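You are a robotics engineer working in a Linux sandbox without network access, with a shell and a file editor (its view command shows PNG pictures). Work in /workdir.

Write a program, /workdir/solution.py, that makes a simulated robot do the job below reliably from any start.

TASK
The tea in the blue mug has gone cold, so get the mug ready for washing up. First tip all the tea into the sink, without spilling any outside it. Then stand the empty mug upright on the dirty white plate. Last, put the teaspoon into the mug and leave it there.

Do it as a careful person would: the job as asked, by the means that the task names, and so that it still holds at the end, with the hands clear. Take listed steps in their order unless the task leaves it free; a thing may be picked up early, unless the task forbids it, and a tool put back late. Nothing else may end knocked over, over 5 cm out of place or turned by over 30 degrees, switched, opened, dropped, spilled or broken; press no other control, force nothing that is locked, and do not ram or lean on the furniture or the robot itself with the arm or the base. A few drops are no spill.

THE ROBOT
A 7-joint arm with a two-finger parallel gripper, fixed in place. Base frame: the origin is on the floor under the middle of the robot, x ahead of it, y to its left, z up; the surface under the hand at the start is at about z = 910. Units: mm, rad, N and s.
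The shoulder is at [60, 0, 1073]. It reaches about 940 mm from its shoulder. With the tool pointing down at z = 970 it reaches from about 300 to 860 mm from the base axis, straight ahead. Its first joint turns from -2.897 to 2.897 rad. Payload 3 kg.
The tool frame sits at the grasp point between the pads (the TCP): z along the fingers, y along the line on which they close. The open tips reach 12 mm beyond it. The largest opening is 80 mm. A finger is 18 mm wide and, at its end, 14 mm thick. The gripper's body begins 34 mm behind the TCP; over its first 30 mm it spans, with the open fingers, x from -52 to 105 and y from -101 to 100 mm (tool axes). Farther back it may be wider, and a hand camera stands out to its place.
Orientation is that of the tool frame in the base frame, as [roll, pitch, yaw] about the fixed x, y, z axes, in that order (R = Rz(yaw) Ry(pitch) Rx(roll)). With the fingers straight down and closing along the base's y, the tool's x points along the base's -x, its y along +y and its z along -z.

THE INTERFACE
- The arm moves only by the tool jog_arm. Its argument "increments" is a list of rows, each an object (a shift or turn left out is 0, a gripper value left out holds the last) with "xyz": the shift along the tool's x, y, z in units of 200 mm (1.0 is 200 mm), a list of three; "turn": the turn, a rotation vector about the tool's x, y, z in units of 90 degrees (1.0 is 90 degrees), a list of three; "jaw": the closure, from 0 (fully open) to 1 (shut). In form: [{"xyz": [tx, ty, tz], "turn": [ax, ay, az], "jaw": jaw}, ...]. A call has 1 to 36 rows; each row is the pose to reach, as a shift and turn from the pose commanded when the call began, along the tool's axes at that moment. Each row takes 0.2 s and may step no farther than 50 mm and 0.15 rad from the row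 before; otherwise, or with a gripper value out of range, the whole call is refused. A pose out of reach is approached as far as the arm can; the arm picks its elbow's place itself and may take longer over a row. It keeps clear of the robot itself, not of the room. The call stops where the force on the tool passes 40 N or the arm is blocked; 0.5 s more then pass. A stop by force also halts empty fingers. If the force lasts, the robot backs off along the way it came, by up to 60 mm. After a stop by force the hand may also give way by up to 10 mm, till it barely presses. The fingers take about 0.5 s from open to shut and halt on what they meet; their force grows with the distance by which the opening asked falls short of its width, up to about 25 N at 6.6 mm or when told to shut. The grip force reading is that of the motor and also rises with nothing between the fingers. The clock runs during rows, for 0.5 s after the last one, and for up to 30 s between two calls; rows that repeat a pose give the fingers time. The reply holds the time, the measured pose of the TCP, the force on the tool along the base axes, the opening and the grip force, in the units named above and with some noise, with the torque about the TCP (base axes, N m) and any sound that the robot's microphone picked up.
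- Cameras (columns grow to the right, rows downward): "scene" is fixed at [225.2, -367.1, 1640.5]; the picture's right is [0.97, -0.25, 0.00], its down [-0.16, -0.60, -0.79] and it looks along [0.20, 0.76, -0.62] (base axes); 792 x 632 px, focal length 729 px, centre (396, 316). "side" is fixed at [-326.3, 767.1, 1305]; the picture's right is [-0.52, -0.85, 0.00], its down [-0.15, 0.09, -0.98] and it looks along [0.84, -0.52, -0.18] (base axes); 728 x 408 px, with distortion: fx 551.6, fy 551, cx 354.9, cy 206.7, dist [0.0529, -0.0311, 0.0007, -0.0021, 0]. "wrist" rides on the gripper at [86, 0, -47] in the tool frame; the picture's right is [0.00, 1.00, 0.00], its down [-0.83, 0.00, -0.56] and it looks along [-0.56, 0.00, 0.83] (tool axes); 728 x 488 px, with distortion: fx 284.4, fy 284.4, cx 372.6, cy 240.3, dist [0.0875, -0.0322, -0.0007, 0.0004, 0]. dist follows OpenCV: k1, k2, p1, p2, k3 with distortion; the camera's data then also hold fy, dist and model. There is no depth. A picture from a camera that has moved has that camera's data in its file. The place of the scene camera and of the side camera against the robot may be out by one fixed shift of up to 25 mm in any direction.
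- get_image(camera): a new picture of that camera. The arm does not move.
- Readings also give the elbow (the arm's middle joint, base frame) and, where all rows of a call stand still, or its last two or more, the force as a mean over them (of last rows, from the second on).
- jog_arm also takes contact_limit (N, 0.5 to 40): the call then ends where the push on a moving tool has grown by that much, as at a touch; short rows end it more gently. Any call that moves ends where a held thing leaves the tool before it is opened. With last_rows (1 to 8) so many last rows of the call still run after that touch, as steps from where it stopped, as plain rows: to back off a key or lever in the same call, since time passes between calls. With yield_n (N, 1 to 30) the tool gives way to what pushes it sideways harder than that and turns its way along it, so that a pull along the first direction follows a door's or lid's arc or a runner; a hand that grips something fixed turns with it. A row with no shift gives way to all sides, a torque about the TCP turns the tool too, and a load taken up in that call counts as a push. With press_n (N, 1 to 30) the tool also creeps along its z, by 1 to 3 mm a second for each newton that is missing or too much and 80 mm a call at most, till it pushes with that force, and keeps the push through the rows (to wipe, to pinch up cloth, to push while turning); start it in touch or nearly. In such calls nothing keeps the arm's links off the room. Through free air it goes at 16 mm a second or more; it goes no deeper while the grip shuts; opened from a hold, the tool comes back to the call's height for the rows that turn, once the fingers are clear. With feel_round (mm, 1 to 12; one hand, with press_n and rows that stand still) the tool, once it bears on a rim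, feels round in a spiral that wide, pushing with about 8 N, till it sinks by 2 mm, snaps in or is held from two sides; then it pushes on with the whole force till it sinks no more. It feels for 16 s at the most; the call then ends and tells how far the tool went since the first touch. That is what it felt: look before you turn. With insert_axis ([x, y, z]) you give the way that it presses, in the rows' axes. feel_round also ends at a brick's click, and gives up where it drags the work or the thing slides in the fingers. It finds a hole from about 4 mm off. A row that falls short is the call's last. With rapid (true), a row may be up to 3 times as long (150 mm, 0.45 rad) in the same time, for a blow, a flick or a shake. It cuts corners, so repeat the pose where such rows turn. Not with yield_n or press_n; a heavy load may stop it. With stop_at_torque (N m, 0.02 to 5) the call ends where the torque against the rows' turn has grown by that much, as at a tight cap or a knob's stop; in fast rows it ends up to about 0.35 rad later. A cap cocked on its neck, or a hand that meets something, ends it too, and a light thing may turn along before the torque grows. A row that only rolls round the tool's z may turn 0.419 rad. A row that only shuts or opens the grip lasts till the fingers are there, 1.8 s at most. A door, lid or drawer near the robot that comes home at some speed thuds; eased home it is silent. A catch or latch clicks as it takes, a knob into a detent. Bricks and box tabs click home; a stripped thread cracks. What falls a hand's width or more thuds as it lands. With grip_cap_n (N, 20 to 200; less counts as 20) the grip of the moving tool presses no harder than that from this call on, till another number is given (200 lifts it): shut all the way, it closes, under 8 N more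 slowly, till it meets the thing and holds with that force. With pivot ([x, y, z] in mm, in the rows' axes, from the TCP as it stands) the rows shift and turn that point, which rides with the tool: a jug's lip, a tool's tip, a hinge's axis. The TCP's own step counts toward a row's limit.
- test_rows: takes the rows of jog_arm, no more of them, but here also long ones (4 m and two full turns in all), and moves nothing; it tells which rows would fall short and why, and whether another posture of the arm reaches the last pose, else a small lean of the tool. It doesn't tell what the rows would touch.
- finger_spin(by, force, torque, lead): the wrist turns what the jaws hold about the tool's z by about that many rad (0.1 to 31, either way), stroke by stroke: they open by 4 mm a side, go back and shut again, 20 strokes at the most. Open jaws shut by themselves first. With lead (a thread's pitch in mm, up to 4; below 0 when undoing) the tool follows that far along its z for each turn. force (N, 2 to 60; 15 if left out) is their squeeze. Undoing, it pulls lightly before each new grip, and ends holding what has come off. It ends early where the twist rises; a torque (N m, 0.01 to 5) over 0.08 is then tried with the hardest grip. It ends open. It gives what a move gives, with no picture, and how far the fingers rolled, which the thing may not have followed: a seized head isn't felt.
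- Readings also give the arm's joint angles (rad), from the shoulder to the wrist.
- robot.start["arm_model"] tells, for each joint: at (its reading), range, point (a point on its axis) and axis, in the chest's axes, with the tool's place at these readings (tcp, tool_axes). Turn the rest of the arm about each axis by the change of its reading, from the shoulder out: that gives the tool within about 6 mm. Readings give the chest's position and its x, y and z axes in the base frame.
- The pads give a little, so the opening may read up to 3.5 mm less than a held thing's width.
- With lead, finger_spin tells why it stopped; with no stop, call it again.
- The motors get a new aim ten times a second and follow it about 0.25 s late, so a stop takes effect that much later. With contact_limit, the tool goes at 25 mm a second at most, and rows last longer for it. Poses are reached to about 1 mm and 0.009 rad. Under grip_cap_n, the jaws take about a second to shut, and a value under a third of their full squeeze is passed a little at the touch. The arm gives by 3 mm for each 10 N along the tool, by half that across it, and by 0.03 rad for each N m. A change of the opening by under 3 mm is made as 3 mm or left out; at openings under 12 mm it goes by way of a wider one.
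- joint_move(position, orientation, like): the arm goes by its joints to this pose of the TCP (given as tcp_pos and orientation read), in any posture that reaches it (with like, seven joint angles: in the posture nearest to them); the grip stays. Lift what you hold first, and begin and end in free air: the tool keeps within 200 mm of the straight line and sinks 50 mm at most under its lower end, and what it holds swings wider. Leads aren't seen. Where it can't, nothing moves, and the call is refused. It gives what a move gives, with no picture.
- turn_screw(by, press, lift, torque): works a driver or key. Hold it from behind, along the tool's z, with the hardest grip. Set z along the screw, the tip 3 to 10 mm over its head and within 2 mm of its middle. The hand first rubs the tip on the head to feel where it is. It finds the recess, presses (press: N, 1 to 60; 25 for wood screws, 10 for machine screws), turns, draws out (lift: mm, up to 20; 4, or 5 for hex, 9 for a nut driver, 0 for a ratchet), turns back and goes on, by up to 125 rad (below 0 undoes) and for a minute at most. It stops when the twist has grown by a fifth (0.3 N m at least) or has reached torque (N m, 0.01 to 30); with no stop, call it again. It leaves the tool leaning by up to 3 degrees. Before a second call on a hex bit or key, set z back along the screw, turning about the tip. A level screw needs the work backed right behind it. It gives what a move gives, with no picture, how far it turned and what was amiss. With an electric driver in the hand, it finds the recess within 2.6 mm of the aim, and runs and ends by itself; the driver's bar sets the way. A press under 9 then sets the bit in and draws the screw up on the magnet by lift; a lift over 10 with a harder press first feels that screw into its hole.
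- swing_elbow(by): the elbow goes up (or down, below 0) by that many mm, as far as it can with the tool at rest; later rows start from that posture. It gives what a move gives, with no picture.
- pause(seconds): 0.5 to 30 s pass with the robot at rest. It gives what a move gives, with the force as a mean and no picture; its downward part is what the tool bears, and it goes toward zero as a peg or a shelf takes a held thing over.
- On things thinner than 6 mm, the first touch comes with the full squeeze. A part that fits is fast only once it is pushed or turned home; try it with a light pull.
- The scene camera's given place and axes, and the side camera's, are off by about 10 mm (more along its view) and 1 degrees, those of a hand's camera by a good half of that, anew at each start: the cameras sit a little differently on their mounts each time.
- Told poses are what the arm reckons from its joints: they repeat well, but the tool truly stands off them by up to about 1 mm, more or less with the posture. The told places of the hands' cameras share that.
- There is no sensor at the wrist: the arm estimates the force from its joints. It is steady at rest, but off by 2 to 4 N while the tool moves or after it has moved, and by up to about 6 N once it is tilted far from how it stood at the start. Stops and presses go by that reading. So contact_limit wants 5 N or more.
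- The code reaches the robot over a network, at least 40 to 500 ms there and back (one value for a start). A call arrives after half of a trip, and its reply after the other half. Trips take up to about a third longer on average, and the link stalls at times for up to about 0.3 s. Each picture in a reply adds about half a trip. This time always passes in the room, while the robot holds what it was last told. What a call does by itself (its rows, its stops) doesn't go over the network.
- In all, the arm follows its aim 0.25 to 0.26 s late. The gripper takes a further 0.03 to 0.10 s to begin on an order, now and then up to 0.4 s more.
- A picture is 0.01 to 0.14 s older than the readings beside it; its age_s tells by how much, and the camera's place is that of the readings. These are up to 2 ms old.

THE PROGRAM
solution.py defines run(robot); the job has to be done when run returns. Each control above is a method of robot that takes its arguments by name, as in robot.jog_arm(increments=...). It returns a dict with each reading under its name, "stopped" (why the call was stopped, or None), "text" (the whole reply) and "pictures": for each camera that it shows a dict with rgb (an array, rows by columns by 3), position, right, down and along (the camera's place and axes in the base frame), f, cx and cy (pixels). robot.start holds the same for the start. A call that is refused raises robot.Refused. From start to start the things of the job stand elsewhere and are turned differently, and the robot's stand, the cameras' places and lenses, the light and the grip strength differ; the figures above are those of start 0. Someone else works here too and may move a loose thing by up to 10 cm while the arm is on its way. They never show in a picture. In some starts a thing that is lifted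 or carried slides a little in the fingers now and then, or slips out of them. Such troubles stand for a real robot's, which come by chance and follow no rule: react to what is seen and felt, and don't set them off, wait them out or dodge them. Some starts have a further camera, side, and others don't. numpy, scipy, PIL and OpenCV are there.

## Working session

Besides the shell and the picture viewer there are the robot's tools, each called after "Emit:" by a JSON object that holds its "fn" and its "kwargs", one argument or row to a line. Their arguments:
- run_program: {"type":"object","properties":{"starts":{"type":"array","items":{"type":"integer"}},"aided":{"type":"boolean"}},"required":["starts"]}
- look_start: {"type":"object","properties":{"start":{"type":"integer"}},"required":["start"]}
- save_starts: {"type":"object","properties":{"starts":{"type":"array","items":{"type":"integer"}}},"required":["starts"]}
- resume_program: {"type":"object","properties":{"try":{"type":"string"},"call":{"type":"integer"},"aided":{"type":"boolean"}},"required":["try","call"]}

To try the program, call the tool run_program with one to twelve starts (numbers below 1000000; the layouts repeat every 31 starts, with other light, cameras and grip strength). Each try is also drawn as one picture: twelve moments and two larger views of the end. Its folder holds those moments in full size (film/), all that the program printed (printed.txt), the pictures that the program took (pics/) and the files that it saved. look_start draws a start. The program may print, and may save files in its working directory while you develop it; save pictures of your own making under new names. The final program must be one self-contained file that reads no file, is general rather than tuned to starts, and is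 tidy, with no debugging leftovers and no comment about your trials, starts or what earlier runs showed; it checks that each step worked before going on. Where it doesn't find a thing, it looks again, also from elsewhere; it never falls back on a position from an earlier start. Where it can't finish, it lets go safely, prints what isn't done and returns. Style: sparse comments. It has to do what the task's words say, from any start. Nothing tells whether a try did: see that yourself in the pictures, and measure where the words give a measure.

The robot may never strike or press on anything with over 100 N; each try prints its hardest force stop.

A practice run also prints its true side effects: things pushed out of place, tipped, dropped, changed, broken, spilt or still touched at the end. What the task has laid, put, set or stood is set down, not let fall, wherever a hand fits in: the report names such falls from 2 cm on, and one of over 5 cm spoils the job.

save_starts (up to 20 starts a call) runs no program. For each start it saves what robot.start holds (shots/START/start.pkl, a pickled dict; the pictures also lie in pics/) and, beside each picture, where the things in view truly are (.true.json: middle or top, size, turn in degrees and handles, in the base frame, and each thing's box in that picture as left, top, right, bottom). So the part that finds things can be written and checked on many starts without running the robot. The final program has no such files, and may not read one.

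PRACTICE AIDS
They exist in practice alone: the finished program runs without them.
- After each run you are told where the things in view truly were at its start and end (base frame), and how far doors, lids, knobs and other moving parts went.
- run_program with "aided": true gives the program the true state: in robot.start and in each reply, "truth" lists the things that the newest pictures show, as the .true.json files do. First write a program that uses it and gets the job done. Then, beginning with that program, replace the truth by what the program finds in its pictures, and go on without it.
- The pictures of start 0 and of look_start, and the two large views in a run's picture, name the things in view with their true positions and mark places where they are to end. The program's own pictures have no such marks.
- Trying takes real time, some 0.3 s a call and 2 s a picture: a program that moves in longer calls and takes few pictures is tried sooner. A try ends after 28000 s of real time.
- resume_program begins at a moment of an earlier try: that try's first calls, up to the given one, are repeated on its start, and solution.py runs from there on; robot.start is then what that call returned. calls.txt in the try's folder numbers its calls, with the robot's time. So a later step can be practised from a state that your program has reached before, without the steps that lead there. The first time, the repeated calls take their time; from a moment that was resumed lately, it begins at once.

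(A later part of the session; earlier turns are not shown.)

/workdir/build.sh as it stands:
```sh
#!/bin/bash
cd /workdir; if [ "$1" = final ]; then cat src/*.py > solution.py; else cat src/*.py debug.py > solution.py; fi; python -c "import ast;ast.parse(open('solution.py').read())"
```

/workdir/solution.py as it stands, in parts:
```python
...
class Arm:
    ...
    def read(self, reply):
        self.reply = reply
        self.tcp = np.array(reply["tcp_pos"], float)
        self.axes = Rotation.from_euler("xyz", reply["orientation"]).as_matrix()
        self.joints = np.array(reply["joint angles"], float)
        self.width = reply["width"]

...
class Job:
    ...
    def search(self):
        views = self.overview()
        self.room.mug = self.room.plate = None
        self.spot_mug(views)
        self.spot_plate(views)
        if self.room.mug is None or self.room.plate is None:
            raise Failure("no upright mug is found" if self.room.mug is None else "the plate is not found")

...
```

View /workdir/v/pic.png

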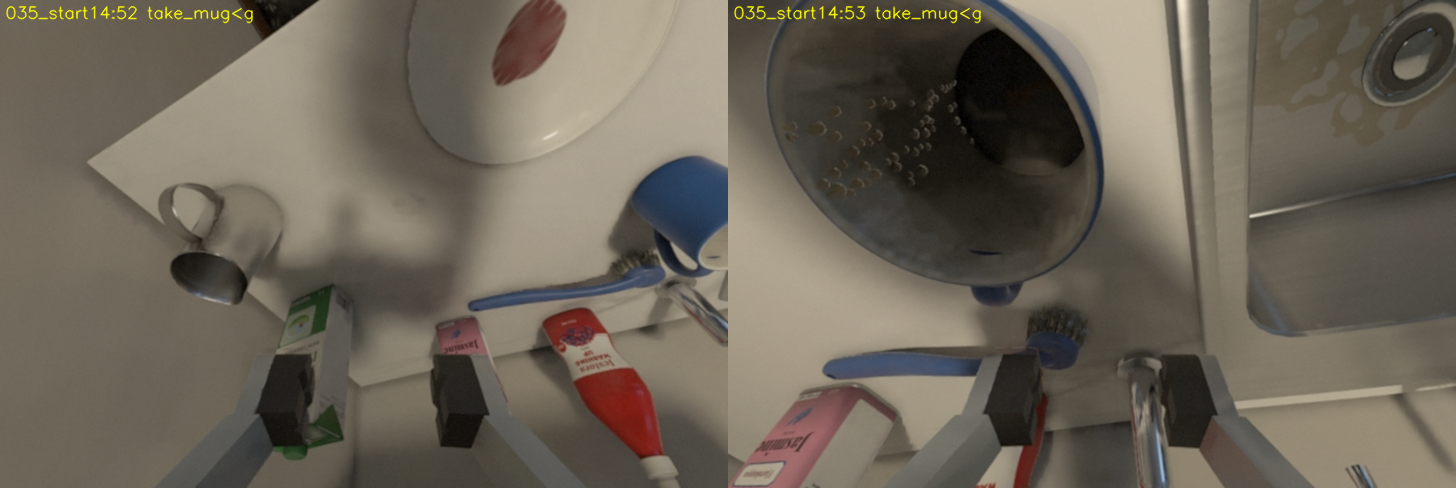

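```bash
cd /workdir && awk 'length>120 {print FILENAME":"FNR": "length": "$0}' src/*.py; ./build.sh final; python - <<'E'
import ast,re,collections
s=open('/workdir/solution.py').read(); t=ast.parse(s)
names=collections.Counter(re.findall(r'[A-Za-z_]\w*',s))
print('once:',[n for n,c in names.items() if c==1 and re.search(r'(def|class|import) '+n+r'\b|^'+n+r'\b.*=|self\.'+n+r'\b',s,re.M)])
for f in ast.walk(t):
    if isinstance(f,ast.FunctionDef):
        st={n.id for n in ast.walk(f) if isinstance(n,ast.Name) and isinstance(n.ctx,ast.Store)}|{a.arg for a in f.args.args}
        ld={n.id for n in ast.walk(f) if isinstance(n,ast.Name) and isinstance(n.ctx,ast.Load)}
        if st-ld-{'_','self'}: print(f.name,st-ld-{'_'})
E
```

```text
src/a_head.py:25: 123: SPOON_SHAPE = np.array([[0, 1, 3], [4, 4.2, 3], [20, 4.4, 2], [40, 3.9, 5.5], [60, 3.1, 9], [80, 2.1, 12.5], [93, 2.2, 12],
src/c_arm.py:99: 124:                 stuck = ((joints + step > self.high - 0.06) & (step > 0)) | ((joints + step < self.low + 0.06) & (step < 0))
src/c_arm.py:143: 121:         tips = np.vstack([finger_balls(self.width if opening is None else opening), self.load if load is None else load])
src/c_arm.py:183: 129:         return self.chain.follow(np.array([bearing(pose[0]), -0.1, 0, 2.1, 0, 1.2, self.chain.middle[6] + 0.9 * roll]), pose, 30)
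src/c_arm.py:198: 126:         laps = [n for n in sorted((0, -1, 1), key=lambda n: abs(roll - 2 * math.pi * n)) if abs(roll - 2 * math.pi * n) < 4.2]
src/c_arm.py:210: 134:                 flaw = max(enough - plan.clearance, 0) + 6 * max(plan.strain - max(strain(self.joints), strain(plan.joints)) - 0.3, 0)
src/c_arm.py:223: 127:             yield [c for c, before in zip(corners, [a] + [c[0] for c in corners]) if c[1] or np.linalg.norm(c[0] - before) > 1]
src/c_arm.py:245: 123:                 poses = [(tcp + (1 - u) * lag[0], turned((1 - u) * lag[1]) @ axes) for (tcp, axes), u in zip(poses, eased)]
src/c_arm.py:261: 121:         postures = [self.posture((place, pointing_down(yaw))) for place in places for yaw in np.arange(0, 360, 60) * DEG]
src/c_arm.py:263: 122:         plans = [plan for plan in plans if plan and plan.clearance > 12 and strain(plan.joints) < strain(self.joints) / 2]
src/d_view.py:10: 123:         self.told = np.array(picture["position"], float), np.array([picture[k] for k in ("right", "down", "along")], float)
src/f_mug.py:13: 122:     return lines[:, 2:-2], normals, steps / 0.05 if blue else np.abs(steps) / 0.08, view.visible(lines[:, [0, -1]]).all(1)
src/f_mug.py:62: 121:         return mug.foot + radius * out + np.outer(level * np.ones(len(angles)), mug.axis), sign * np.cross(mug.axis, out)
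src/f_mug.py:79: 123:                        grid([-0.6, 0, 0.6], [56], [0]).reshape(-1, 3), grid([0, 2, 4], [15], [MUG_HEIGHT]).reshape(-1, 3)])
src/f_mug.py:86: 122:             offsets = np.stack([radius * np.cos(toward + angle), radius * np.sin(toward + angle), level + 0 * toward], -1)
src/f_mug.py:123: 126:         body = cylinder_distance(beyond.reshape(-1, 3), foot, UP, MUG_RADIUS, MUG_HEIGHT).reshape(beyond.shape[:3]).min(2) < 3
src/g_flat.py:40: 129:         return cv2.filter2D(image.astype(np.float32), -1, cv2.GaussianBlur(stencil, (0, 0), 0.6), borderType=cv2.BORDER_CONSTANT)
src/g_flat.py:44: 122:         return self.correlate(self.edges.real, points, across.real) + self.correlate(self.edges.imag, points, across.imag)
src/g_flat.py:93: 130:     telling &= ~ndimage.binary_dilation(ndimage.binary_opening(np.maximum(plan.blue, plan.red) > 0.5, iterations=3), iterations=2)
src/g_flat.py:105: 137:         bowl = contrast((np.vstack([inner[0][48:72], core[0][48:72]]), 0.7), (outer[0][42:], -0.5), (np.outer([79, 84, 90], axis), -0.2))
src/g_more_clutter.py:7: 142:     rays = np.pad((grid(*map(np.arange, view.open.shape))[..., ::-1] - view.centre) / view.focal, ((0, 0), (0, 0), (0, 1)), constant_values=1)
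src/h_held.py:125: 125:     scores = np.minimum(*(score(line + sign * (across * (half / size)[:, None])[:, None], out[:, None]) for sign in (-1, 1)))
src/h_held.py:128: 135:     floor = mug.foot + UP * MUG_FLOOR + np.vstack([radius * level(np.arange(0, 2 * math.pi, 0.5 / radius)) for radius in range(1, 25)])
src/i_job.py:22: 125:     ring = np.array([mug.ear * math.cos(a) + np.cross(mug.axis, mug.ear) * math.sin(a) for a in np.arange(16) * math.pi / 8])
src/i_job.py:29: 142:     return [np.vstack([spoon_point(spoon, along) + radius * corners for along in ends]) for radius, ends in ((6, (0, 100)), (16, (108, 128)))]
src/i_job.py:131: 124:         self.arm.load = np.empty((0, 4)) if thing is None else (mug_balls if isinstance(thing, Mug) else spoon_balls)(thing)
src/i_job.py:187: 129:                 tcp = arm.tcp + np.clip(gap(arm.tcp, guess.origin) - 400, 0, nearer) * unit(at_height(guess.origin - arm.tcp, 0))
src/i_job.py:245: 127:         places = self.room.world(grid(np.arange(BASIN[2], SIDE_WALL, spacing), np.arange(FRONT_EDGE, BACK_WALL, spacing), [0]))
src/i_job.py:261: 124:         room.mug = Mug(foot, UP, find_ear(self.mug_views, foot, before.ear if stayed else None)) if support > 0.45 else None
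src/i_job.py:317: 124:                 cost = self.arm.effort(pose) + 0.2 * abs(wrap(self.arm.wrist_roll(pose)) - 1.0) + max(16 - room_left, 0) / 5
src/i_job.py:323: 123:         """Bring the open fingers over the mug's wall, looking on the way; the grip, or None if it stands elsewhere now."""
src/i_job.py:373: 137:         slid = support > 0.5 and (seen.foot[2] - self.first_seen.foot[2] > 8 or angle_between(seen.axis, self.first_seen.axis) > 8 * DEG)
src/i_job.py:494: 123:         places = places[room.on_bare_counter(places, radius) & (room.distance(places + 8 * UP, ("counter",)) > radius + 8)]
src/i_job.py:504: 122:             if arm.clearance([pose, (at_height(pose[0], COUNTER + MUG_HEIGHT - GRIP_DEPTH), pose[1])], ("counter",)) > 12:
src/i_job.py:557: 133:                 cost = abs(grip.along - 42) / 16 + abs(grip.pitch - 40) / 25 + 0.8 * (grip.opening < 30) + max(14 - room_left, 0) / 3
src/i_job.py:664: 126:             plan = arm.direct(arm.here(), self.hanging_pose(at_height(arm.tcp + ahead * heading(yaw), COUNTER + height), yaw))
src/i_job.py:723: 127:             if free > 15 and room.on_counter(line, 50).all() and arm.clearance([pose], ("counter",), 24, np.empty((0, 4))) > 8:
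once: ['numpy', 'run']
```

```bash
cd /workdir && ls && cat build.sh && wc -l src/*.py && awk 'length>120 {print FILENAME":"FNR": "$0}' src/*.py
```

```text
aided1.py
base.py
build.sh
debug.py
dev.py
dp.sh
ed.py
ex1.py
ex2.py
ex3.py
ex4.py
ex5.py
ex6.py
ex7.py
ex_drag.py
ex_drop.py
ex_grip.py
geo.py
heldset.pkl
kin.py
leanset.pkl
mont.py
pic.py
pics
resume.py
runs
shots
solution.py
sp.sh
src
src_v32
start0
t_clut.py
t_dim.py
t_fs.py
t_guess.py
t_h2.py
t_h3.py
t_held.py
t_hs.py
t_hs2.py
t_lean.py
t_lean2.py
t_lean3.py
t_log.py
t_mug.py
t_onplate.py
t_plan.py
t_plate.py
t_pour.py
t_rim.py
t_sink.py
t_sp0.py
t_sp1.py
t_sp2.py
t_sp3.py
t_sp4.py
t_spoon.py
t_stats.py
t_stereo.py
tab.py
tr.sh
v
#!/bin/bash
cd /workdir; if [ "$1" = final ]; then cat src/*.py > solution.py; else cat src/*.py debug.py > solution.py; fi; python -c "import ast;ast.parse(open('solution.py').read())"
  118 src/a_head.py
   83 src/b_room.py
  271 src/c_arm.py
   92 src/d_view.py
   79 src/e_sink.py
  125 src/f_mug.py
  113 src/g_flat.py
   56 src/g_more_clutter.py
  131 src/h_held.py
  803 src/i_job.py
 1871 total
src/a_head.py:25: SPOON_SHAPE = np.array([[0, 1, 3], [4, 4.2, 3], [20, 4.4, 2], [40, 3.9, 5.5], [60, 3.1, 9], [80, 2.1, 12.5], [93, 2.2, 12],
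src/c_arm.py:99:                 stuck = ((joints + step > self.high - 0.06) & (step > 0)) | ((joints + step < self.low + 0.06) & (step < 0))
src/c_arm.py:143:         tips = np.vstack([finger_balls(self.width if opening is None else opening), self.load if load is None else load])
src/c_arm.py:183:         return self.chain.follow(np.array([bearing(pose[0]), -0.1, 0, 2.1, 0, 1.2, self.chain.middle[6] + 0.9 * roll]), pose, 30)
src/c_arm.py:198:         laps = [n for n in sorted((0, -1, 1), key=lambda n: abs(roll - 2 * math.pi * n)) if abs(roll - 2 * math.pi * n) < 4.2]
src/c_arm.py:210:                 flaw = max(enough - plan.clearance, 0) + 6 * max(plan.strain - max(strain(self.joints), strain(plan.joints)) - 0.3, 0)
src/c_arm.py:223:             yield [c for c, before in zip(corners, [a] + [c[0] for c in corners]) if c[1] or np.linalg.norm(c[0] - before) > 1]
src/c_arm.py:245:                 poses = [(tcp + (1 - u) * lag[0], turned((1 - u) * lag[1]) @ axes) for (tcp, axes), u in zip(poses, eased)]
src/c_arm.py:261:         postures = [self.posture((place, pointing_down(yaw))) for place in places for yaw in np.arange(0, 360, 60) * DEG]
src/c_arm.py:263:         plans = [plan for plan in plans if plan and plan.clearance > 12 and strain(plan.joints) < strain(self.joints) / 2]
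src/d_view.py:10:         self.told = np.array(picture["position"], float), np.array([picture[k] for k in ("right", "down", "along")], float)
src/f_mug.py:13:     return lines[:, 2:-2], normals, steps / 0.05 if blue else np.abs(steps) / 0.08, view.visible(lines[:, [0, -1]]).all(1)
src/f_mug.py:62:         return mug.foot + radius * out + np.outer(level * np.ones(len(angles)), mug.axis), sign * np.cross(mug.axis, out)
src/f_mug.py:79:                        grid([-0.6, 0, 0.6], [56], [0]).reshape(-1, 3), grid([0, 2, 4], [15], [MUG_HEIGHT]).reshape(-1, 3)])
src/f_mug.py:86:             offsets = np.stack([radius * np.cos(toward + angle), radius * np.sin(toward + angle), level + 0 * toward], -1)
src/f_mug.py:123:         body = cylinder_distance(beyond.reshape(-1, 3), foot, UP, MUG_RADIUS, MUG_HEIGHT).reshape(beyond.shape[:3]).min(2) < 3
src/g_flat.py:40:         return cv2.filter2D(image.astype(np.float32), -1, cv2.GaussianBlur(stencil, (0, 0), 0.6), borderType=cv2.BORDER_CONSTANT)
src/g_flat.py:44:         return self.correlate(self.edges.real, points, across.real) + self.correlate(self.edges.imag, points, across.imag)
src/g_flat.py:93:     telling &= ~ndimage.binary_dilation(ndimage.binary_opening(np.maximum(plan.blue, plan.red) > 0.5, iterations=3), iterations=2)
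src/g_flat.py:105:         bowl = contrast((np.vstack([inner[0][48:72], core[0][48:72]]), 0.7), (outer[0][42:], -0.5), (np.outer([79, 84, 90], axis), -0.2))
src/g_more_clutter.py:7:     rays = np.pad((grid(*map(np.arange, view.open.shape))[..., ::-1] - view.centre) / view.focal, ((0, 0), (0, 0), (0, 1)), constant_values=1)
src/h_held.py:125:     scores = np.minimum(*(score(line + sign * (across * (half / size)[:, None])[:, None], out[:, None]) for sign in (-1, 1)))
src/h_held.py:128:     floor = mug.foot + UP * MUG_FLOOR + np.vstack([radius * level(np.arange(0, 2 * math.pi, 0.5 / radius)) for radius in range(1, 25)])
src/i_job.py:22:     ring = np.array([mug.ear * math.cos(a) + np.cross(mug.axis, mug.ear) * math.sin(a) for a in np.arange(16) * math.pi / 8])
src/i_job.py:29:     return [np.vstack([spoon_point(spoon, along) + radius * corners for along in ends]) for radius, ends in ((6, (0, 100)), (16, (108, 128)))]
src/i_job.py:131:         self.arm.load = np.empty((0, 4)) if thing is None else (mug_balls if isinstance(thing, Mug) else spoon_balls)(thing)
src/i_job.py:187:                 tcp = arm.tcp + np.clip(gap(arm.tcp, guess.origin) - 400, 0, nearer) * unit(at_height(guess.origin - arm.tcp, 0))
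src/i_job.py:245:         places = self.room.world(grid(np.arange(BASIN[2], SIDE_WALL, spacing), np.arange(FRONT_EDGE, BACK_WALL, spacing), [0]))
src/i_job.py:261:         room.mug = Mug(foot, UP, find_ear(self.mug_views, foot, before.ear if stayed else None)) if support > 0.45 else None
src/i_job.py:317:                 cost = self.arm.effort(pose) + 0.2 * abs(wrap(self.arm.wrist_roll(pose)) - 1.0) + max(16 - room_left, 0) / 5
src/i_job.py:323:         """Bring the open fingers over the mug's wall, looking on the way; the grip, or None if it stands elsewhere now."""
src/i_job.py:373:         slid = support > 0.5 and (seen.foot[2] - self.first_seen.foot[2] > 8 or angle_between(seen.axis, self.first_seen.axis) > 8 * DEG)
src/i_job.py:494:         places = places[room.on_bare_counter(places, radius) & (room.distance(places + 8 * UP, ("counter",)) > radius + 8)]
src/i_job.py:504:             if arm.clearance([pose, (at_height(pose[0], COUNTER + MUG_HEIGHT - GRIP_DEPTH), pose[1])], ("counter",)) > 12:
src/i_job.py:557:                 cost = abs(grip.along - 42) / 16 + abs(grip.pitch - 40) / 25 + 0.8 * (grip.opening < 30) + max(14 - room_left, 0) / 3
src/i_job.py:664:             plan = arm.direct(arm.here(), self.hanging_pose(at_height(arm.tcp + ahead * heading(yaw), COUNTER + height), yaw))
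src/i_job.py:723:             if free > 15 and room.on_counter(line, 50).all() and arm.clearance([pose], ("counter",), 24, np.empty((0, 4))) > 8:
```

```bash
cd /workdir && cat src/a_head.py src/b_room.py src/c_arm.py
```

```text
"""Tip the tea into the sink, stand the mug on the plate, put the teaspoon into the mug."""
import contextlib
import copy
import itertools
import math
from collections import namedtuple

import cv2
import numpy as np
from scipy import ndimage
from scipy.optimize import least_squares
from scipy.spatial import cKDTree
from scipy.spatial.transform import Rotation

DEG = math.pi / 180
UP = np.array([0.0, 0.0, 1.0])
COUNTER = 910.0

# Sizes of the things, in mm.
MUG_RADIUS, MUG_HEIGHT, MUG_WALL, MUG_FLOOR = 39.0, 95.0, 4.5, 8.0
MUG_EAR = np.array([[50, 85], [62, 81], [70, 72], [73, 60], [70, 48], [62, 37], [51, 29]], float)
PLATE_RADIUS, PLATE_HEIGHT, PLATE_FLOOR = 99.0, 20.0, 6.0
SPOON_LENGTH = 140.0
# From the handle's end: distance, half width and height as it lies.
SPOON_SHAPE = np.array([[0, 1, 3], [4, 4.2, 3], [20, 4.4, 2], [40, 3.9, 5.5], [60, 3.1, 9], [80, 2.1, 12.5], [93, 2.2, 12],
                        [96, 3.2, 10], [98, 6.3, 10], [101, 9.4, 10], [107, 13, 9], [116, 14.3, 9], [125, 13.2, 8],
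                        [133, 9.6, 8], [138, 5.8, 8], [141, 2, 8]])

# The fitted kitchen, from the middle of the sink: x to the right, y to the back, z above the counter.
BASIN = (-214, -190, 214, 187)
FLANGE = (-251, -223, 251, 282)
FRONT_EDGE, BACK_WALL, SIDE_WALL = -318, 308, 900
COUNTER_BOXES = np.array([
    [[-2000, FRONT_EDGE, -900], [BASIN[0], BACK_WALL, 2]],
    [[BASIN[2], FRONT_EDGE, -900], [SIDE_WALL, BACK_WALL, 0]],
    [[FLANGE[0], FRONT_EDGE, -900], [FLANGE[2], BASIN[1], 4]],
    [[FLANGE[0], BASIN[3], -900], [FLANGE[2], BACK_WALL, 4]],
    [[BASIN[0], BASIN[1], -900], [BASIN[2], BASIN[3], -150]]], float)
WALL_BOXES = np.array([
    [[-2000, BACK_WALL, -900], [2000, 900, 2000]],
    [[SIDE_WALL, -2000, -900], [2000, 900, 2000]],
    [[265, -35, 470], [SIDE_WALL, BACK_WALL, 1500]]], float)
PIPES = [
    (27, [[0, 218, 0], [0, 218, 280]]),
    (18, [[0, 218, 280], [0, 195, 338], [0, 135, 360], [0, 72, 338], [0, 45, 280], [0, 37, 225]]),
    (16, [[0, 220, 60], [58, 222, 60], [66, 224, 160]]),
    (24, [[314, 204, 0], [314, 204, 135]]),
    (9, [[314, 204, 140], [222, 104, 137]])]

# foot: middle of the base; axis: toward the opening; ear: toward the handle.
Mug = namedtuple("Mug", "foot axis ear")
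# end: end of the handle; axis: toward the bowl.
Spoon = namedtuple("Spoon", "end axis")


class Failure(Exception):
    """A step didn't work."""


class Slip(Failure):
    """A held thing moved in the fingers or left them."""


class NoWay(Failure):
    def __init__(self, goal):
        super().__init__(f"no clear way to {goal}")


def unit(v):
    return np.asarray(v, float) / (np.linalg.norm(v) + 1e-12)


def heading(angle):
    return np.array([math.cos(angle), math.sin(angle), 0.0])


def bearing(v):
    return math.atan2(v[1], v[0])


def wrap(angle):
    return (angle + math.pi) % (2 * math.pi) - math.pi


def angle_between(a, b):
    return math.acos(np.clip(unit(a) @ unit(b), -1, 1))


def gap(a, b):
    """Distance between two points as seen from above."""
    return math.hypot(a[0] - b[0], a[1] - b[1])


def at_height(point, z):
    return np.array([point[0], point[1], z], float)


def turned(rotvec):
    return Rotation.from_rotvec(np.asarray(rotvec, float)).as_matrix()


def rotvec_of(matrix):
    return Rotation.from_matrix(matrix).as_rotvec()


def swing(a, b):
    """Shortest rotation vector that takes direction a to direction b."""
    return unit(np.cross(a, b)) * angle_between(a, b)


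def pointing_down(yaw, pitch=0.0):
    """Tool axes with x at this yaw and the fingers pitched from straight down toward x."""
    c, s = math.cos(yaw), math.sin(yaw)
    return np.array([[c, s, 0], [s, -c, 0], [0, 0, -1.0]]) @ turned([0, pitch, 0])


def grid(*ranges):
    return np.stack(np.meshgrid(*ranges, indexing="ij"), -1).astype(float)


# ---------------------------------------------------------------- room

def box_distance(points, boxes):
    excess = np.maximum(boxes[:, 0] - points[:, None], points[:, None] - boxes[:, 1])
    return (np.linalg.norm(np.maximum(excess, 0), axis=2) + np.minimum(excess.max(2), 0)).min(1)


def line_distance(points, corners):
    a, step = corners[:-1], np.diff(corners, axis=0)
    offset = points[:, None] - a
    along = np.clip((offset * step).sum(2) / (step * step).sum(1), 0, 1)
    return np.linalg.norm(offset - along[..., None] * step, axis=2).min(1)


def cylinder_distance(points, foot, axis, radius, height):
    along = (points - foot) @ axis
    side = np.linalg.norm(points - foot - along[:, None] * axis, axis=1) - radius
    end = np.maximum(-along, along - height)
    return np.hypot(np.maximum(side, 0), np.maximum(end, 0)) + np.minimum(np.maximum(side, end), 0)


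def ear_points(mug):
    return mug.foot + MUG_EAR[:, :1] * mug.ear + MUG_EAR[:, 1:] * mug.axis


def spoon_point(spoon, along):
    return spoon.end + along * spoon.axis


def spoon_line(spoon):
    return spoon_point(spoon, np.linspace(0, SPOON_LENGTH, 8)[:, None]) + 8 * UP


class Room:
    """The kitchen in the robot's frame, with the things last seen standing in it."""

    def __init__(self, x, y, yaw):
        self.origin, self.yaw = np.array([x, y, COUNTER]), yaw
        self.axes = turned([0, 0, yaw])
        self.mug = self.plate = self.spoon = None
        self.set_clutter([])

    def set_clutter(self, things):
        self.clutter = things
        self.clutter_tree = cKDTree(np.vstack(things)) if things else None

    def local(self, points):
        return (np.asarray(points, float) - self.origin) @ self.axes

    def world(self, points):
        return np.asarray(points, float) @ self.axes.T + self.origin

    def on_counter(self, points, margin=0.0):
        x, y = np.moveaxis(self.local(points)[..., :2], -1, 0)
        basin = (x > BASIN[0] - margin) & (x < BASIN[2] + margin) & (y > BASIN[1] - margin)
        return (y > FRONT_EDGE + margin) & (y < BACK_WALL - margin) & (x < SIDE_WALL - margin) & ~basin

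    def on_bare_counter(self, points, margin):
        """On the counter, and off the sink's raised flange."""
        x, y = np.moveaxis(self.local(points)[..., :2], -1, 0)
        return self.on_counter(points, margin) & ((x > FLANGE[2] + margin) | (y < FLANGE[1] - margin))

    def over_plate(self, spoon):
        return min(gap(point, self.plate) for point in spoon_line(spoon)) < PLATE_RADIUS - 8

    def distance(self, points, ignore=()):
        local = self.local(points)
        found = [box_distance(local, WALL_BOXES)]
        found += [line_distance(local, np.array(pipe, float)) - radius for radius, pipe in PIPES]
        if "counter" not in ignore:
            found.append(box_distance(local, COUNTER_BOXES))
        if self.clutter and "clutter" not in ignore:
            found.append(self.clutter_tree.query(points, distance_upper_bound=150)[0] - 2)
        if self.mug is not None and "mug" not in ignore:
            found.append(cylinder_distance(points, self.mug.foot, self.mug.axis, MUG_RADIUS, MUG_HEIGHT))
            found.append(line_distance(points, ear_points(self.mug)) - 8)
        if self.plate is not None and "plate" not in ignore:
            found.append(cylinder_distance(points, self.plate, UP, PLATE_RADIUS, PLATE_HEIGHT))
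        if self.spoon is not None and "spoon" not in ignore:
            found.append(line_distance(points, self.spoon.end + np.outer([0, SPOON_LENGTH], self.spoon.axis)) - 9)
        return np.min(found, axis=0)


# ---------------------------------------------------------------- arm

def balls(radius, points):
    points = np.reshape(points, (-1, 3))
    return np.c_[points, np.full(len(points), radius)]


HAND_BALLS = np.vstack([
    balls(11, grid([-12, 12], np.linspace(-91, 91, 13), [-46])),
    balls(13, grid([-17, 17], np.linspace(-89, 89, 11), [-70, -100])),
    balls(10, grid([-43], [-16, 0, 16], [-46, -66, -86])),
    balls(8, [[40, 0, -86], [55, 0, -78], [70, 0, -70]]),
    balls(23, [[93, 0, -57]]),
    balls(28, [[25, -58, -128]]),
    balls(48, [[0, 0, -135], [0, 0, -170]]),
    balls(54, [[0, 0, -207], [0, 0, -245]])])
# Along the forearm and along the wrist's pitch axis, from the wrist; then the radius.
FOREARM_BALLS = np.array([[0, 0, 56], [0, 75, 55], [-60, 85, 45], [-120, 75, 45], [-200, 25, 62], [-290, 0, 64]], float)


def finger_balls(opening):
    side = np.array([[7, 5, 8], [7, -6, 8], [12, -17, 9], [17, -28, 10]], float)
    return np.array([[x, sign * (opening / 2 + y), z, radius]
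                     for y, z, radius in side for sign in (-1, 1) for x in (-3, 3)])


def mug_balls(mug):
    across = np.cross(mug.axis, mug.ear)
    ring = [33 * (math.cos(a) * mug.ear + math.sin(a) * across) for a in np.arange(12) * 30 * DEG]
    wall = [mug.foot + r + h * mug.axis for r in ring for h in (7, 34, 61, 88)]
    return np.vstack([balls(7, wall), balls(8, ear_points(mug))])


def spoon_balls(spoon):
    return np.vstack([balls(6, spoon.end + np.outer(np.arange(5, 95, 12), spoon.axis)),
                      balls(13, spoon.end + np.outer([105, 116, 127], spoon.axis))])


def yaw_and_lean(axes):
    lean = swing(-UP, axes[:, 2])
    return bearing((turned(-lean) @ axes)[:, 0]), lean


def straight(start, goal, laps=0):
    """A leg maps 0..1 to a pose (position, axes); this one goes straight, with laps extra full turns."""
    (yaw0, lean0), (yaw1, lean1) = yaw_and_lean(start[1]), yaw_and_lean(goal[1])
    spin = wrap(yaw1 - yaw0) + 2 * math.pi * laps
    return lambda u: (start[0] + u * (goal[0] - start[0]),
                      turned(lean0 + u * (lean1 - lean0)) @ pointing_down(yaw0 + u * spin))


def shifted(pose, by):
    return pose[0] + by, pose[1]


def steps_needed(leg, step, turn):
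    poses = [leg(u) for u in np.linspace(0, 1, 9)]
    return 8 * max(max(np.linalg.norm(b[0] - a[0]) / step, np.linalg.norm(rotvec_of(a[1].T @ b[1])) / turn)
                   for a, b in zip(poses, poses[1:]))


class Chain:
    """The arm's kinematics, from the model that the robot gives."""

    def __init__(self, start):
        model, chest = start["arm_model"], np.array(start["chest position"])
        self.zero = np.array(model["at"])
        self.low, self.high = np.array(model["range"]).T
        self.middle = (self.low + self.high) / 2
        self.points = np.array(model["point"]) + chest
        self.axes = np.array([unit(a) for a in model["axis"]])
        self.tcp = np.array(model["tcp"]) + chest
        self.tool = Rotation.from_matrix(np.array(model["tool_axes"]).T).as_matrix()

    def forward(self, joints):
        turns = turned(self.axes * (joints - self.zero)[:, None])
        total, shift = np.eye(3), np.zeros(3)
        points, axes = np.empty((7, 3)), np.empty((7, 3))
        for i in range(7):
            points[i], axes[i] = total @ self.points[i] + shift, total @ self.axes[i]
            total = total @ turns[i]
            shift = points[i] - total @ self.points[i]
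        return total @ self.tcp + shift, total @ self.tool, points, axes

    def follow(self, joints, pose, steps=10):
        """Joints nearest to the given ones that reach the pose well inside their ranges, or None."""
        for _ in range(steps):
            tcp, tool, points, axes = self.forward(joints)
            error = np.r_[(pose[0] - tcp) / 300, rotvec_of(pose[1] @ tool.T)]
            if np.abs(error).max() < 2e-3:
                return joints
            free = np.ones(7)
            jacobian = np.vstack([np.cross(axes, tcp - points).T / 300, axes.T])
            for _ in range(3):
                part = jacobian * free
                step = part.T @ np.linalg.solve(part @ part.T + 1e-3 * np.eye(6), error)
                stuck = ((joints + step > self.high - 0.06) & (step > 0)) | ((joints + step < self.low + 0.06) & (step < 0))
                if not stuck.any():
                    break
                free[stuck] = 0
            joints = joints + step * ~stuck * min(1, 0.25 / (np.abs(step).max() + 1e-9))
        return None

    def forearm_balls(self, joints):
        _, _, points, axes = self.forward(joints)
        return np.c_[points[5] + FOREARM_BALLS[:, :2] @ axes[4:6], FOREARM_BALLS[:, 2]]


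def strain(joints):
    """Zero in an easy posture; it grows as the elbow folds up, the wrist straightens or a link twists."""
    twist = max(abs(joints[2]) - 2.2, 0) + max(abs(joints[4]) - 1.6, 0)
    return 4 * max(joints[3] - 2.8, 0) + 4 * max(0.7 - joints[5], 0) + 2 * twist


Plan = namedtuple("Plan", "legs pose joints clearance strain")


class Arm:
    def __init__(self, robot):
        self.robot, self.chain = robot, Chain(robot.start)
        self.room = None
        self.load = np.empty((0, 4))
        self.read(robot.start)

    def read(self, reply):
        self.reply = reply
        self.tcp = np.array(reply["tcp_pos"], float)
        self.axes = Rotation.from_euler("xyz", reply["orientation"]).as_matrix()
        self.joints = np.array(reply["joint angles"], float)
        self.width = reply["width"]

    @property
    def pose(self):
        return self.tcp, self.axes

    def here(self):
        return Plan([], self.pose, self.joints, math.inf, 0)

    def clearance(self, poses, touch=(), opening=None, load=None):
        """Least room round the hand at these poses; fingers and load may meet what touch names."""
        tips = np.vstack([finger_balls(self.width if opening is None else opening), self.load if load is None else load])
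        least = math.inf
        for shape, ignore in ((HAND_BALLS, ()), (tips, touch)):
            centres = np.vstack([tcp + shape[:, :3] @ axes.T for tcp, axes in poses])
            least = min(least, (self.room.distance(centres, ignore) - np.tile(shape[:, 3], len(poses))).min())
        return least

    def forearm_clearance(self, postures):
        links = np.vstack([self.chain.forearm_balls(joints) for joints in postures])
        return (self.room.distance(links[:, :3]) - links[:, 3]).min()

    def extend(self, plan, leg, **shape):
        """The plan with one more leg, or None where the joints can't follow it."""
        if plan is None:
            return None
        poses = [leg(u) for u in np.linspace(0, 1, 2 + int(steps_needed(leg, 22, 0.13)))[1:]]
        postures = [plan.joints]
        for pose in poses:
            postures.append(self.chain.follow(postures[-1], pose))
            if postures[-1] is None:
                return None
        clearance = min(plan.clearance, self.clearance(poses, **shape), self.forearm_clearance(postures[1:]))
        return Plan(plan.legs + [leg], poses[-1], postures[-1], clearance, max(plan.strain, *map(strain, postures[1:])))

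    def direct(self, plan, goal, **shape):
        return plan and self.extend(plan, straight(plan.pose, goal), **shape)

    def wrist_roll(self, pose):
        """Roughly the last joint's angle, from the middle of its range, after the shorter turn to this pose."""
        spin = wrap(yaw_and_lean(pose[1])[0] - yaw_and_lean(self.axes)[0])
        return self.joints[6] - self.chain.middle[6] + wrap(bearing(pose[0]) - bearing(self.tcp)) - spin

    def effort(self, pose):
        """A cost for turning the wrist to this pose, high near the ends of its range."""
        roll = wrap(self.wrist_roll(pose))
        return 0.25 * abs(roll - self.wrist_roll(self.pose)) + 3 * max(abs(roll) - 2.2, 0)

    def posture(self, pose):
        """Joints that reach the pose with the elbow up, or None."""
        roll = wrap(bearing(pose[0]) - yaw_and_lean(pose[1])[0] + math.pi - self.chain.middle[6])
        return self.chain.follow(np.array([bearing(pose[0]), -0.1, 0, 2.1, 0, 1.2, self.chain.middle[6] + 0.9 * roll]), pose, 30)

    def discomfort(self, pose):
        joints = self.posture(pose)
        return 4 if joints is None else strain(joints)

    def route(self, goal, enough=18.0, **shape):
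        """A way through free air to the goal: straight if that is clear, else higher or round the front."""
        start = self.here()
        first, last = start.pose, goal
        ends = [self.clearance([pose], **shape) for pose in (first, last)]
        if ends[1] < 3:
            return None
        enough = min(enough, min(ends) - 1)
        roll = self.wrist_roll(last)
        laps = [n for n in sorted((0, -1, 1), key=lambda n: abs(roll - 2 * math.pi * n)) if abs(roll - 2 * math.pi * n) < 4.2]
        found = []
        for corners, n in itertools.product(self.detours(first, last), laps):
            legs, pose = [], first
            for point, turns in corners:
                after = (point, last[1] if turns else pose[1])
                legs.append(straight(pose, after, n if turns else 0))
                pose = after
            plan = start
            for leg in legs:
                plan = self.extend(plan, leg, **shape)
            if plan is not None and plan.clearance >= min(enough, 6):
                flaw = max(enough - plan.clearance, 0) + 6 * max(plan.strain - max(strain(self.joints), strain(plan.joints)) - 0.3, 0)
                found.append((flaw, plan))
                if flaw == 0:
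                    break
        return min(found, key=lambda pair: pair[0], default=(0, None))[1]

    def detours(self, first, last):
        """Corner points of possible routes; the flag marks the leg on which the hand turns."""
        a, b = first[0], last[0]
        yield [(b, True)]
        top = max(a[2], b[2])
        for z in (top, top + 18, top + 45, top + 110):
            corners = [(at_height(a, z), False), (at_height(b, z), True), (b, False)]
            yield [c for c, before in zip(corners, [a] + [c[0] for c in corners]) if c[1] or np.linalg.norm(c[0] - before) > 1]
        for height in (160, 230):
            open_air = self.room.world([np.clip(self.room.local((a + b) / 2)[0], 150, 480), -170, height])
            yield [(open_air, True), (b, False)]
            yield [(open_air, False), (b, True)]
            if max(a[2], b[2]) < open_air[2]:
                yield [(at_height(a, open_air[2]), False), (open_air, False), (open_air, True),
                       (at_height(b, open_air[2]), False), (b, False)]

    def rows(self, poses):
        return [{"xyz": (self.axes.T @ (tcp - self.tcp) / 200).tolist(),
                 "turn": (rotvec_of(self.axes.T @ axes) / (math.pi / 2)).tolist()} for tcp, axes in poses]

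    def move(self, legs, step=42.0, turn=0.13, **options):
        """Run the legs with gentle starts and stops; False if the arm was stopped or fell short."""
        for leg in legs:
            rows = steps_needed(leg, step, turn) * math.pi / 2
            calls = 1 + int(rows / 36)
            eased = (1 - np.cos(np.linspace(0, math.pi, 2 + int(rows / calls))[1:])) / 2
            for call in range(calls):
                poses = [leg((call + u) / calls) for u in eased]
                lag = self.tcp - leg(call / calls)[0], rotvec_of(self.axes @ leg(call / calls)[1].T)
                poses = [(tcp + (1 - u) * lag[0], turned((1 - u) * lag[1]) @ axes) for (tcp, axes), u in zip(poses, eased)]
                self.read(self.robot.jog_arm(increments=self.rows(poses), **options))
                if self.reply["stopped"] or np.linalg.norm(self.tcp - poses[-1][0]) > 10 \
                        or np.linalg.norm(rotvec_of(self.axes.T @ poses[-1][1])) > 0.08:
                    return False
        return True

    def shift(self, by, **options):
        return self.move([straight(self.pose, shifted(self.pose, by))], **options)

    def unwind(self):
        """Go from a strained posture to an easy one, here or before the counter, along a path that suits the joints."""
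        def toward(joints, start=self.joints):
            return lambda u: self.chain.forward(start + u * (joints - start))[:2]

        places = [self.tcp + 40 * UP] + [self.room.world([x, -270, 290]) for x in (250, 500)]
        postures = [self.posture((place, pointing_down(yaw))) for place in places for yaw in np.arange(0, 360, 60) * DEG]
        plans = [self.extend(self.here(), toward(joints)) for joints in postures if joints is not None]
        plans = [plan for plan in plans if plan and plan.clearance > 12 and strain(plan.joints) < strain(self.joints) / 2]
        if plans:
            self.move(max(plans, key=lambda plan: plan.clearance).legs, step=30, turn=0.1)

    def grip(self, opening):
        self.read(self.robot.jog_arm(increments=[{"jaw": 1 - opening / 80}] * 4))

    def wait(self, seconds):
        self.read(self.robot.pause(seconds=seconds))
```

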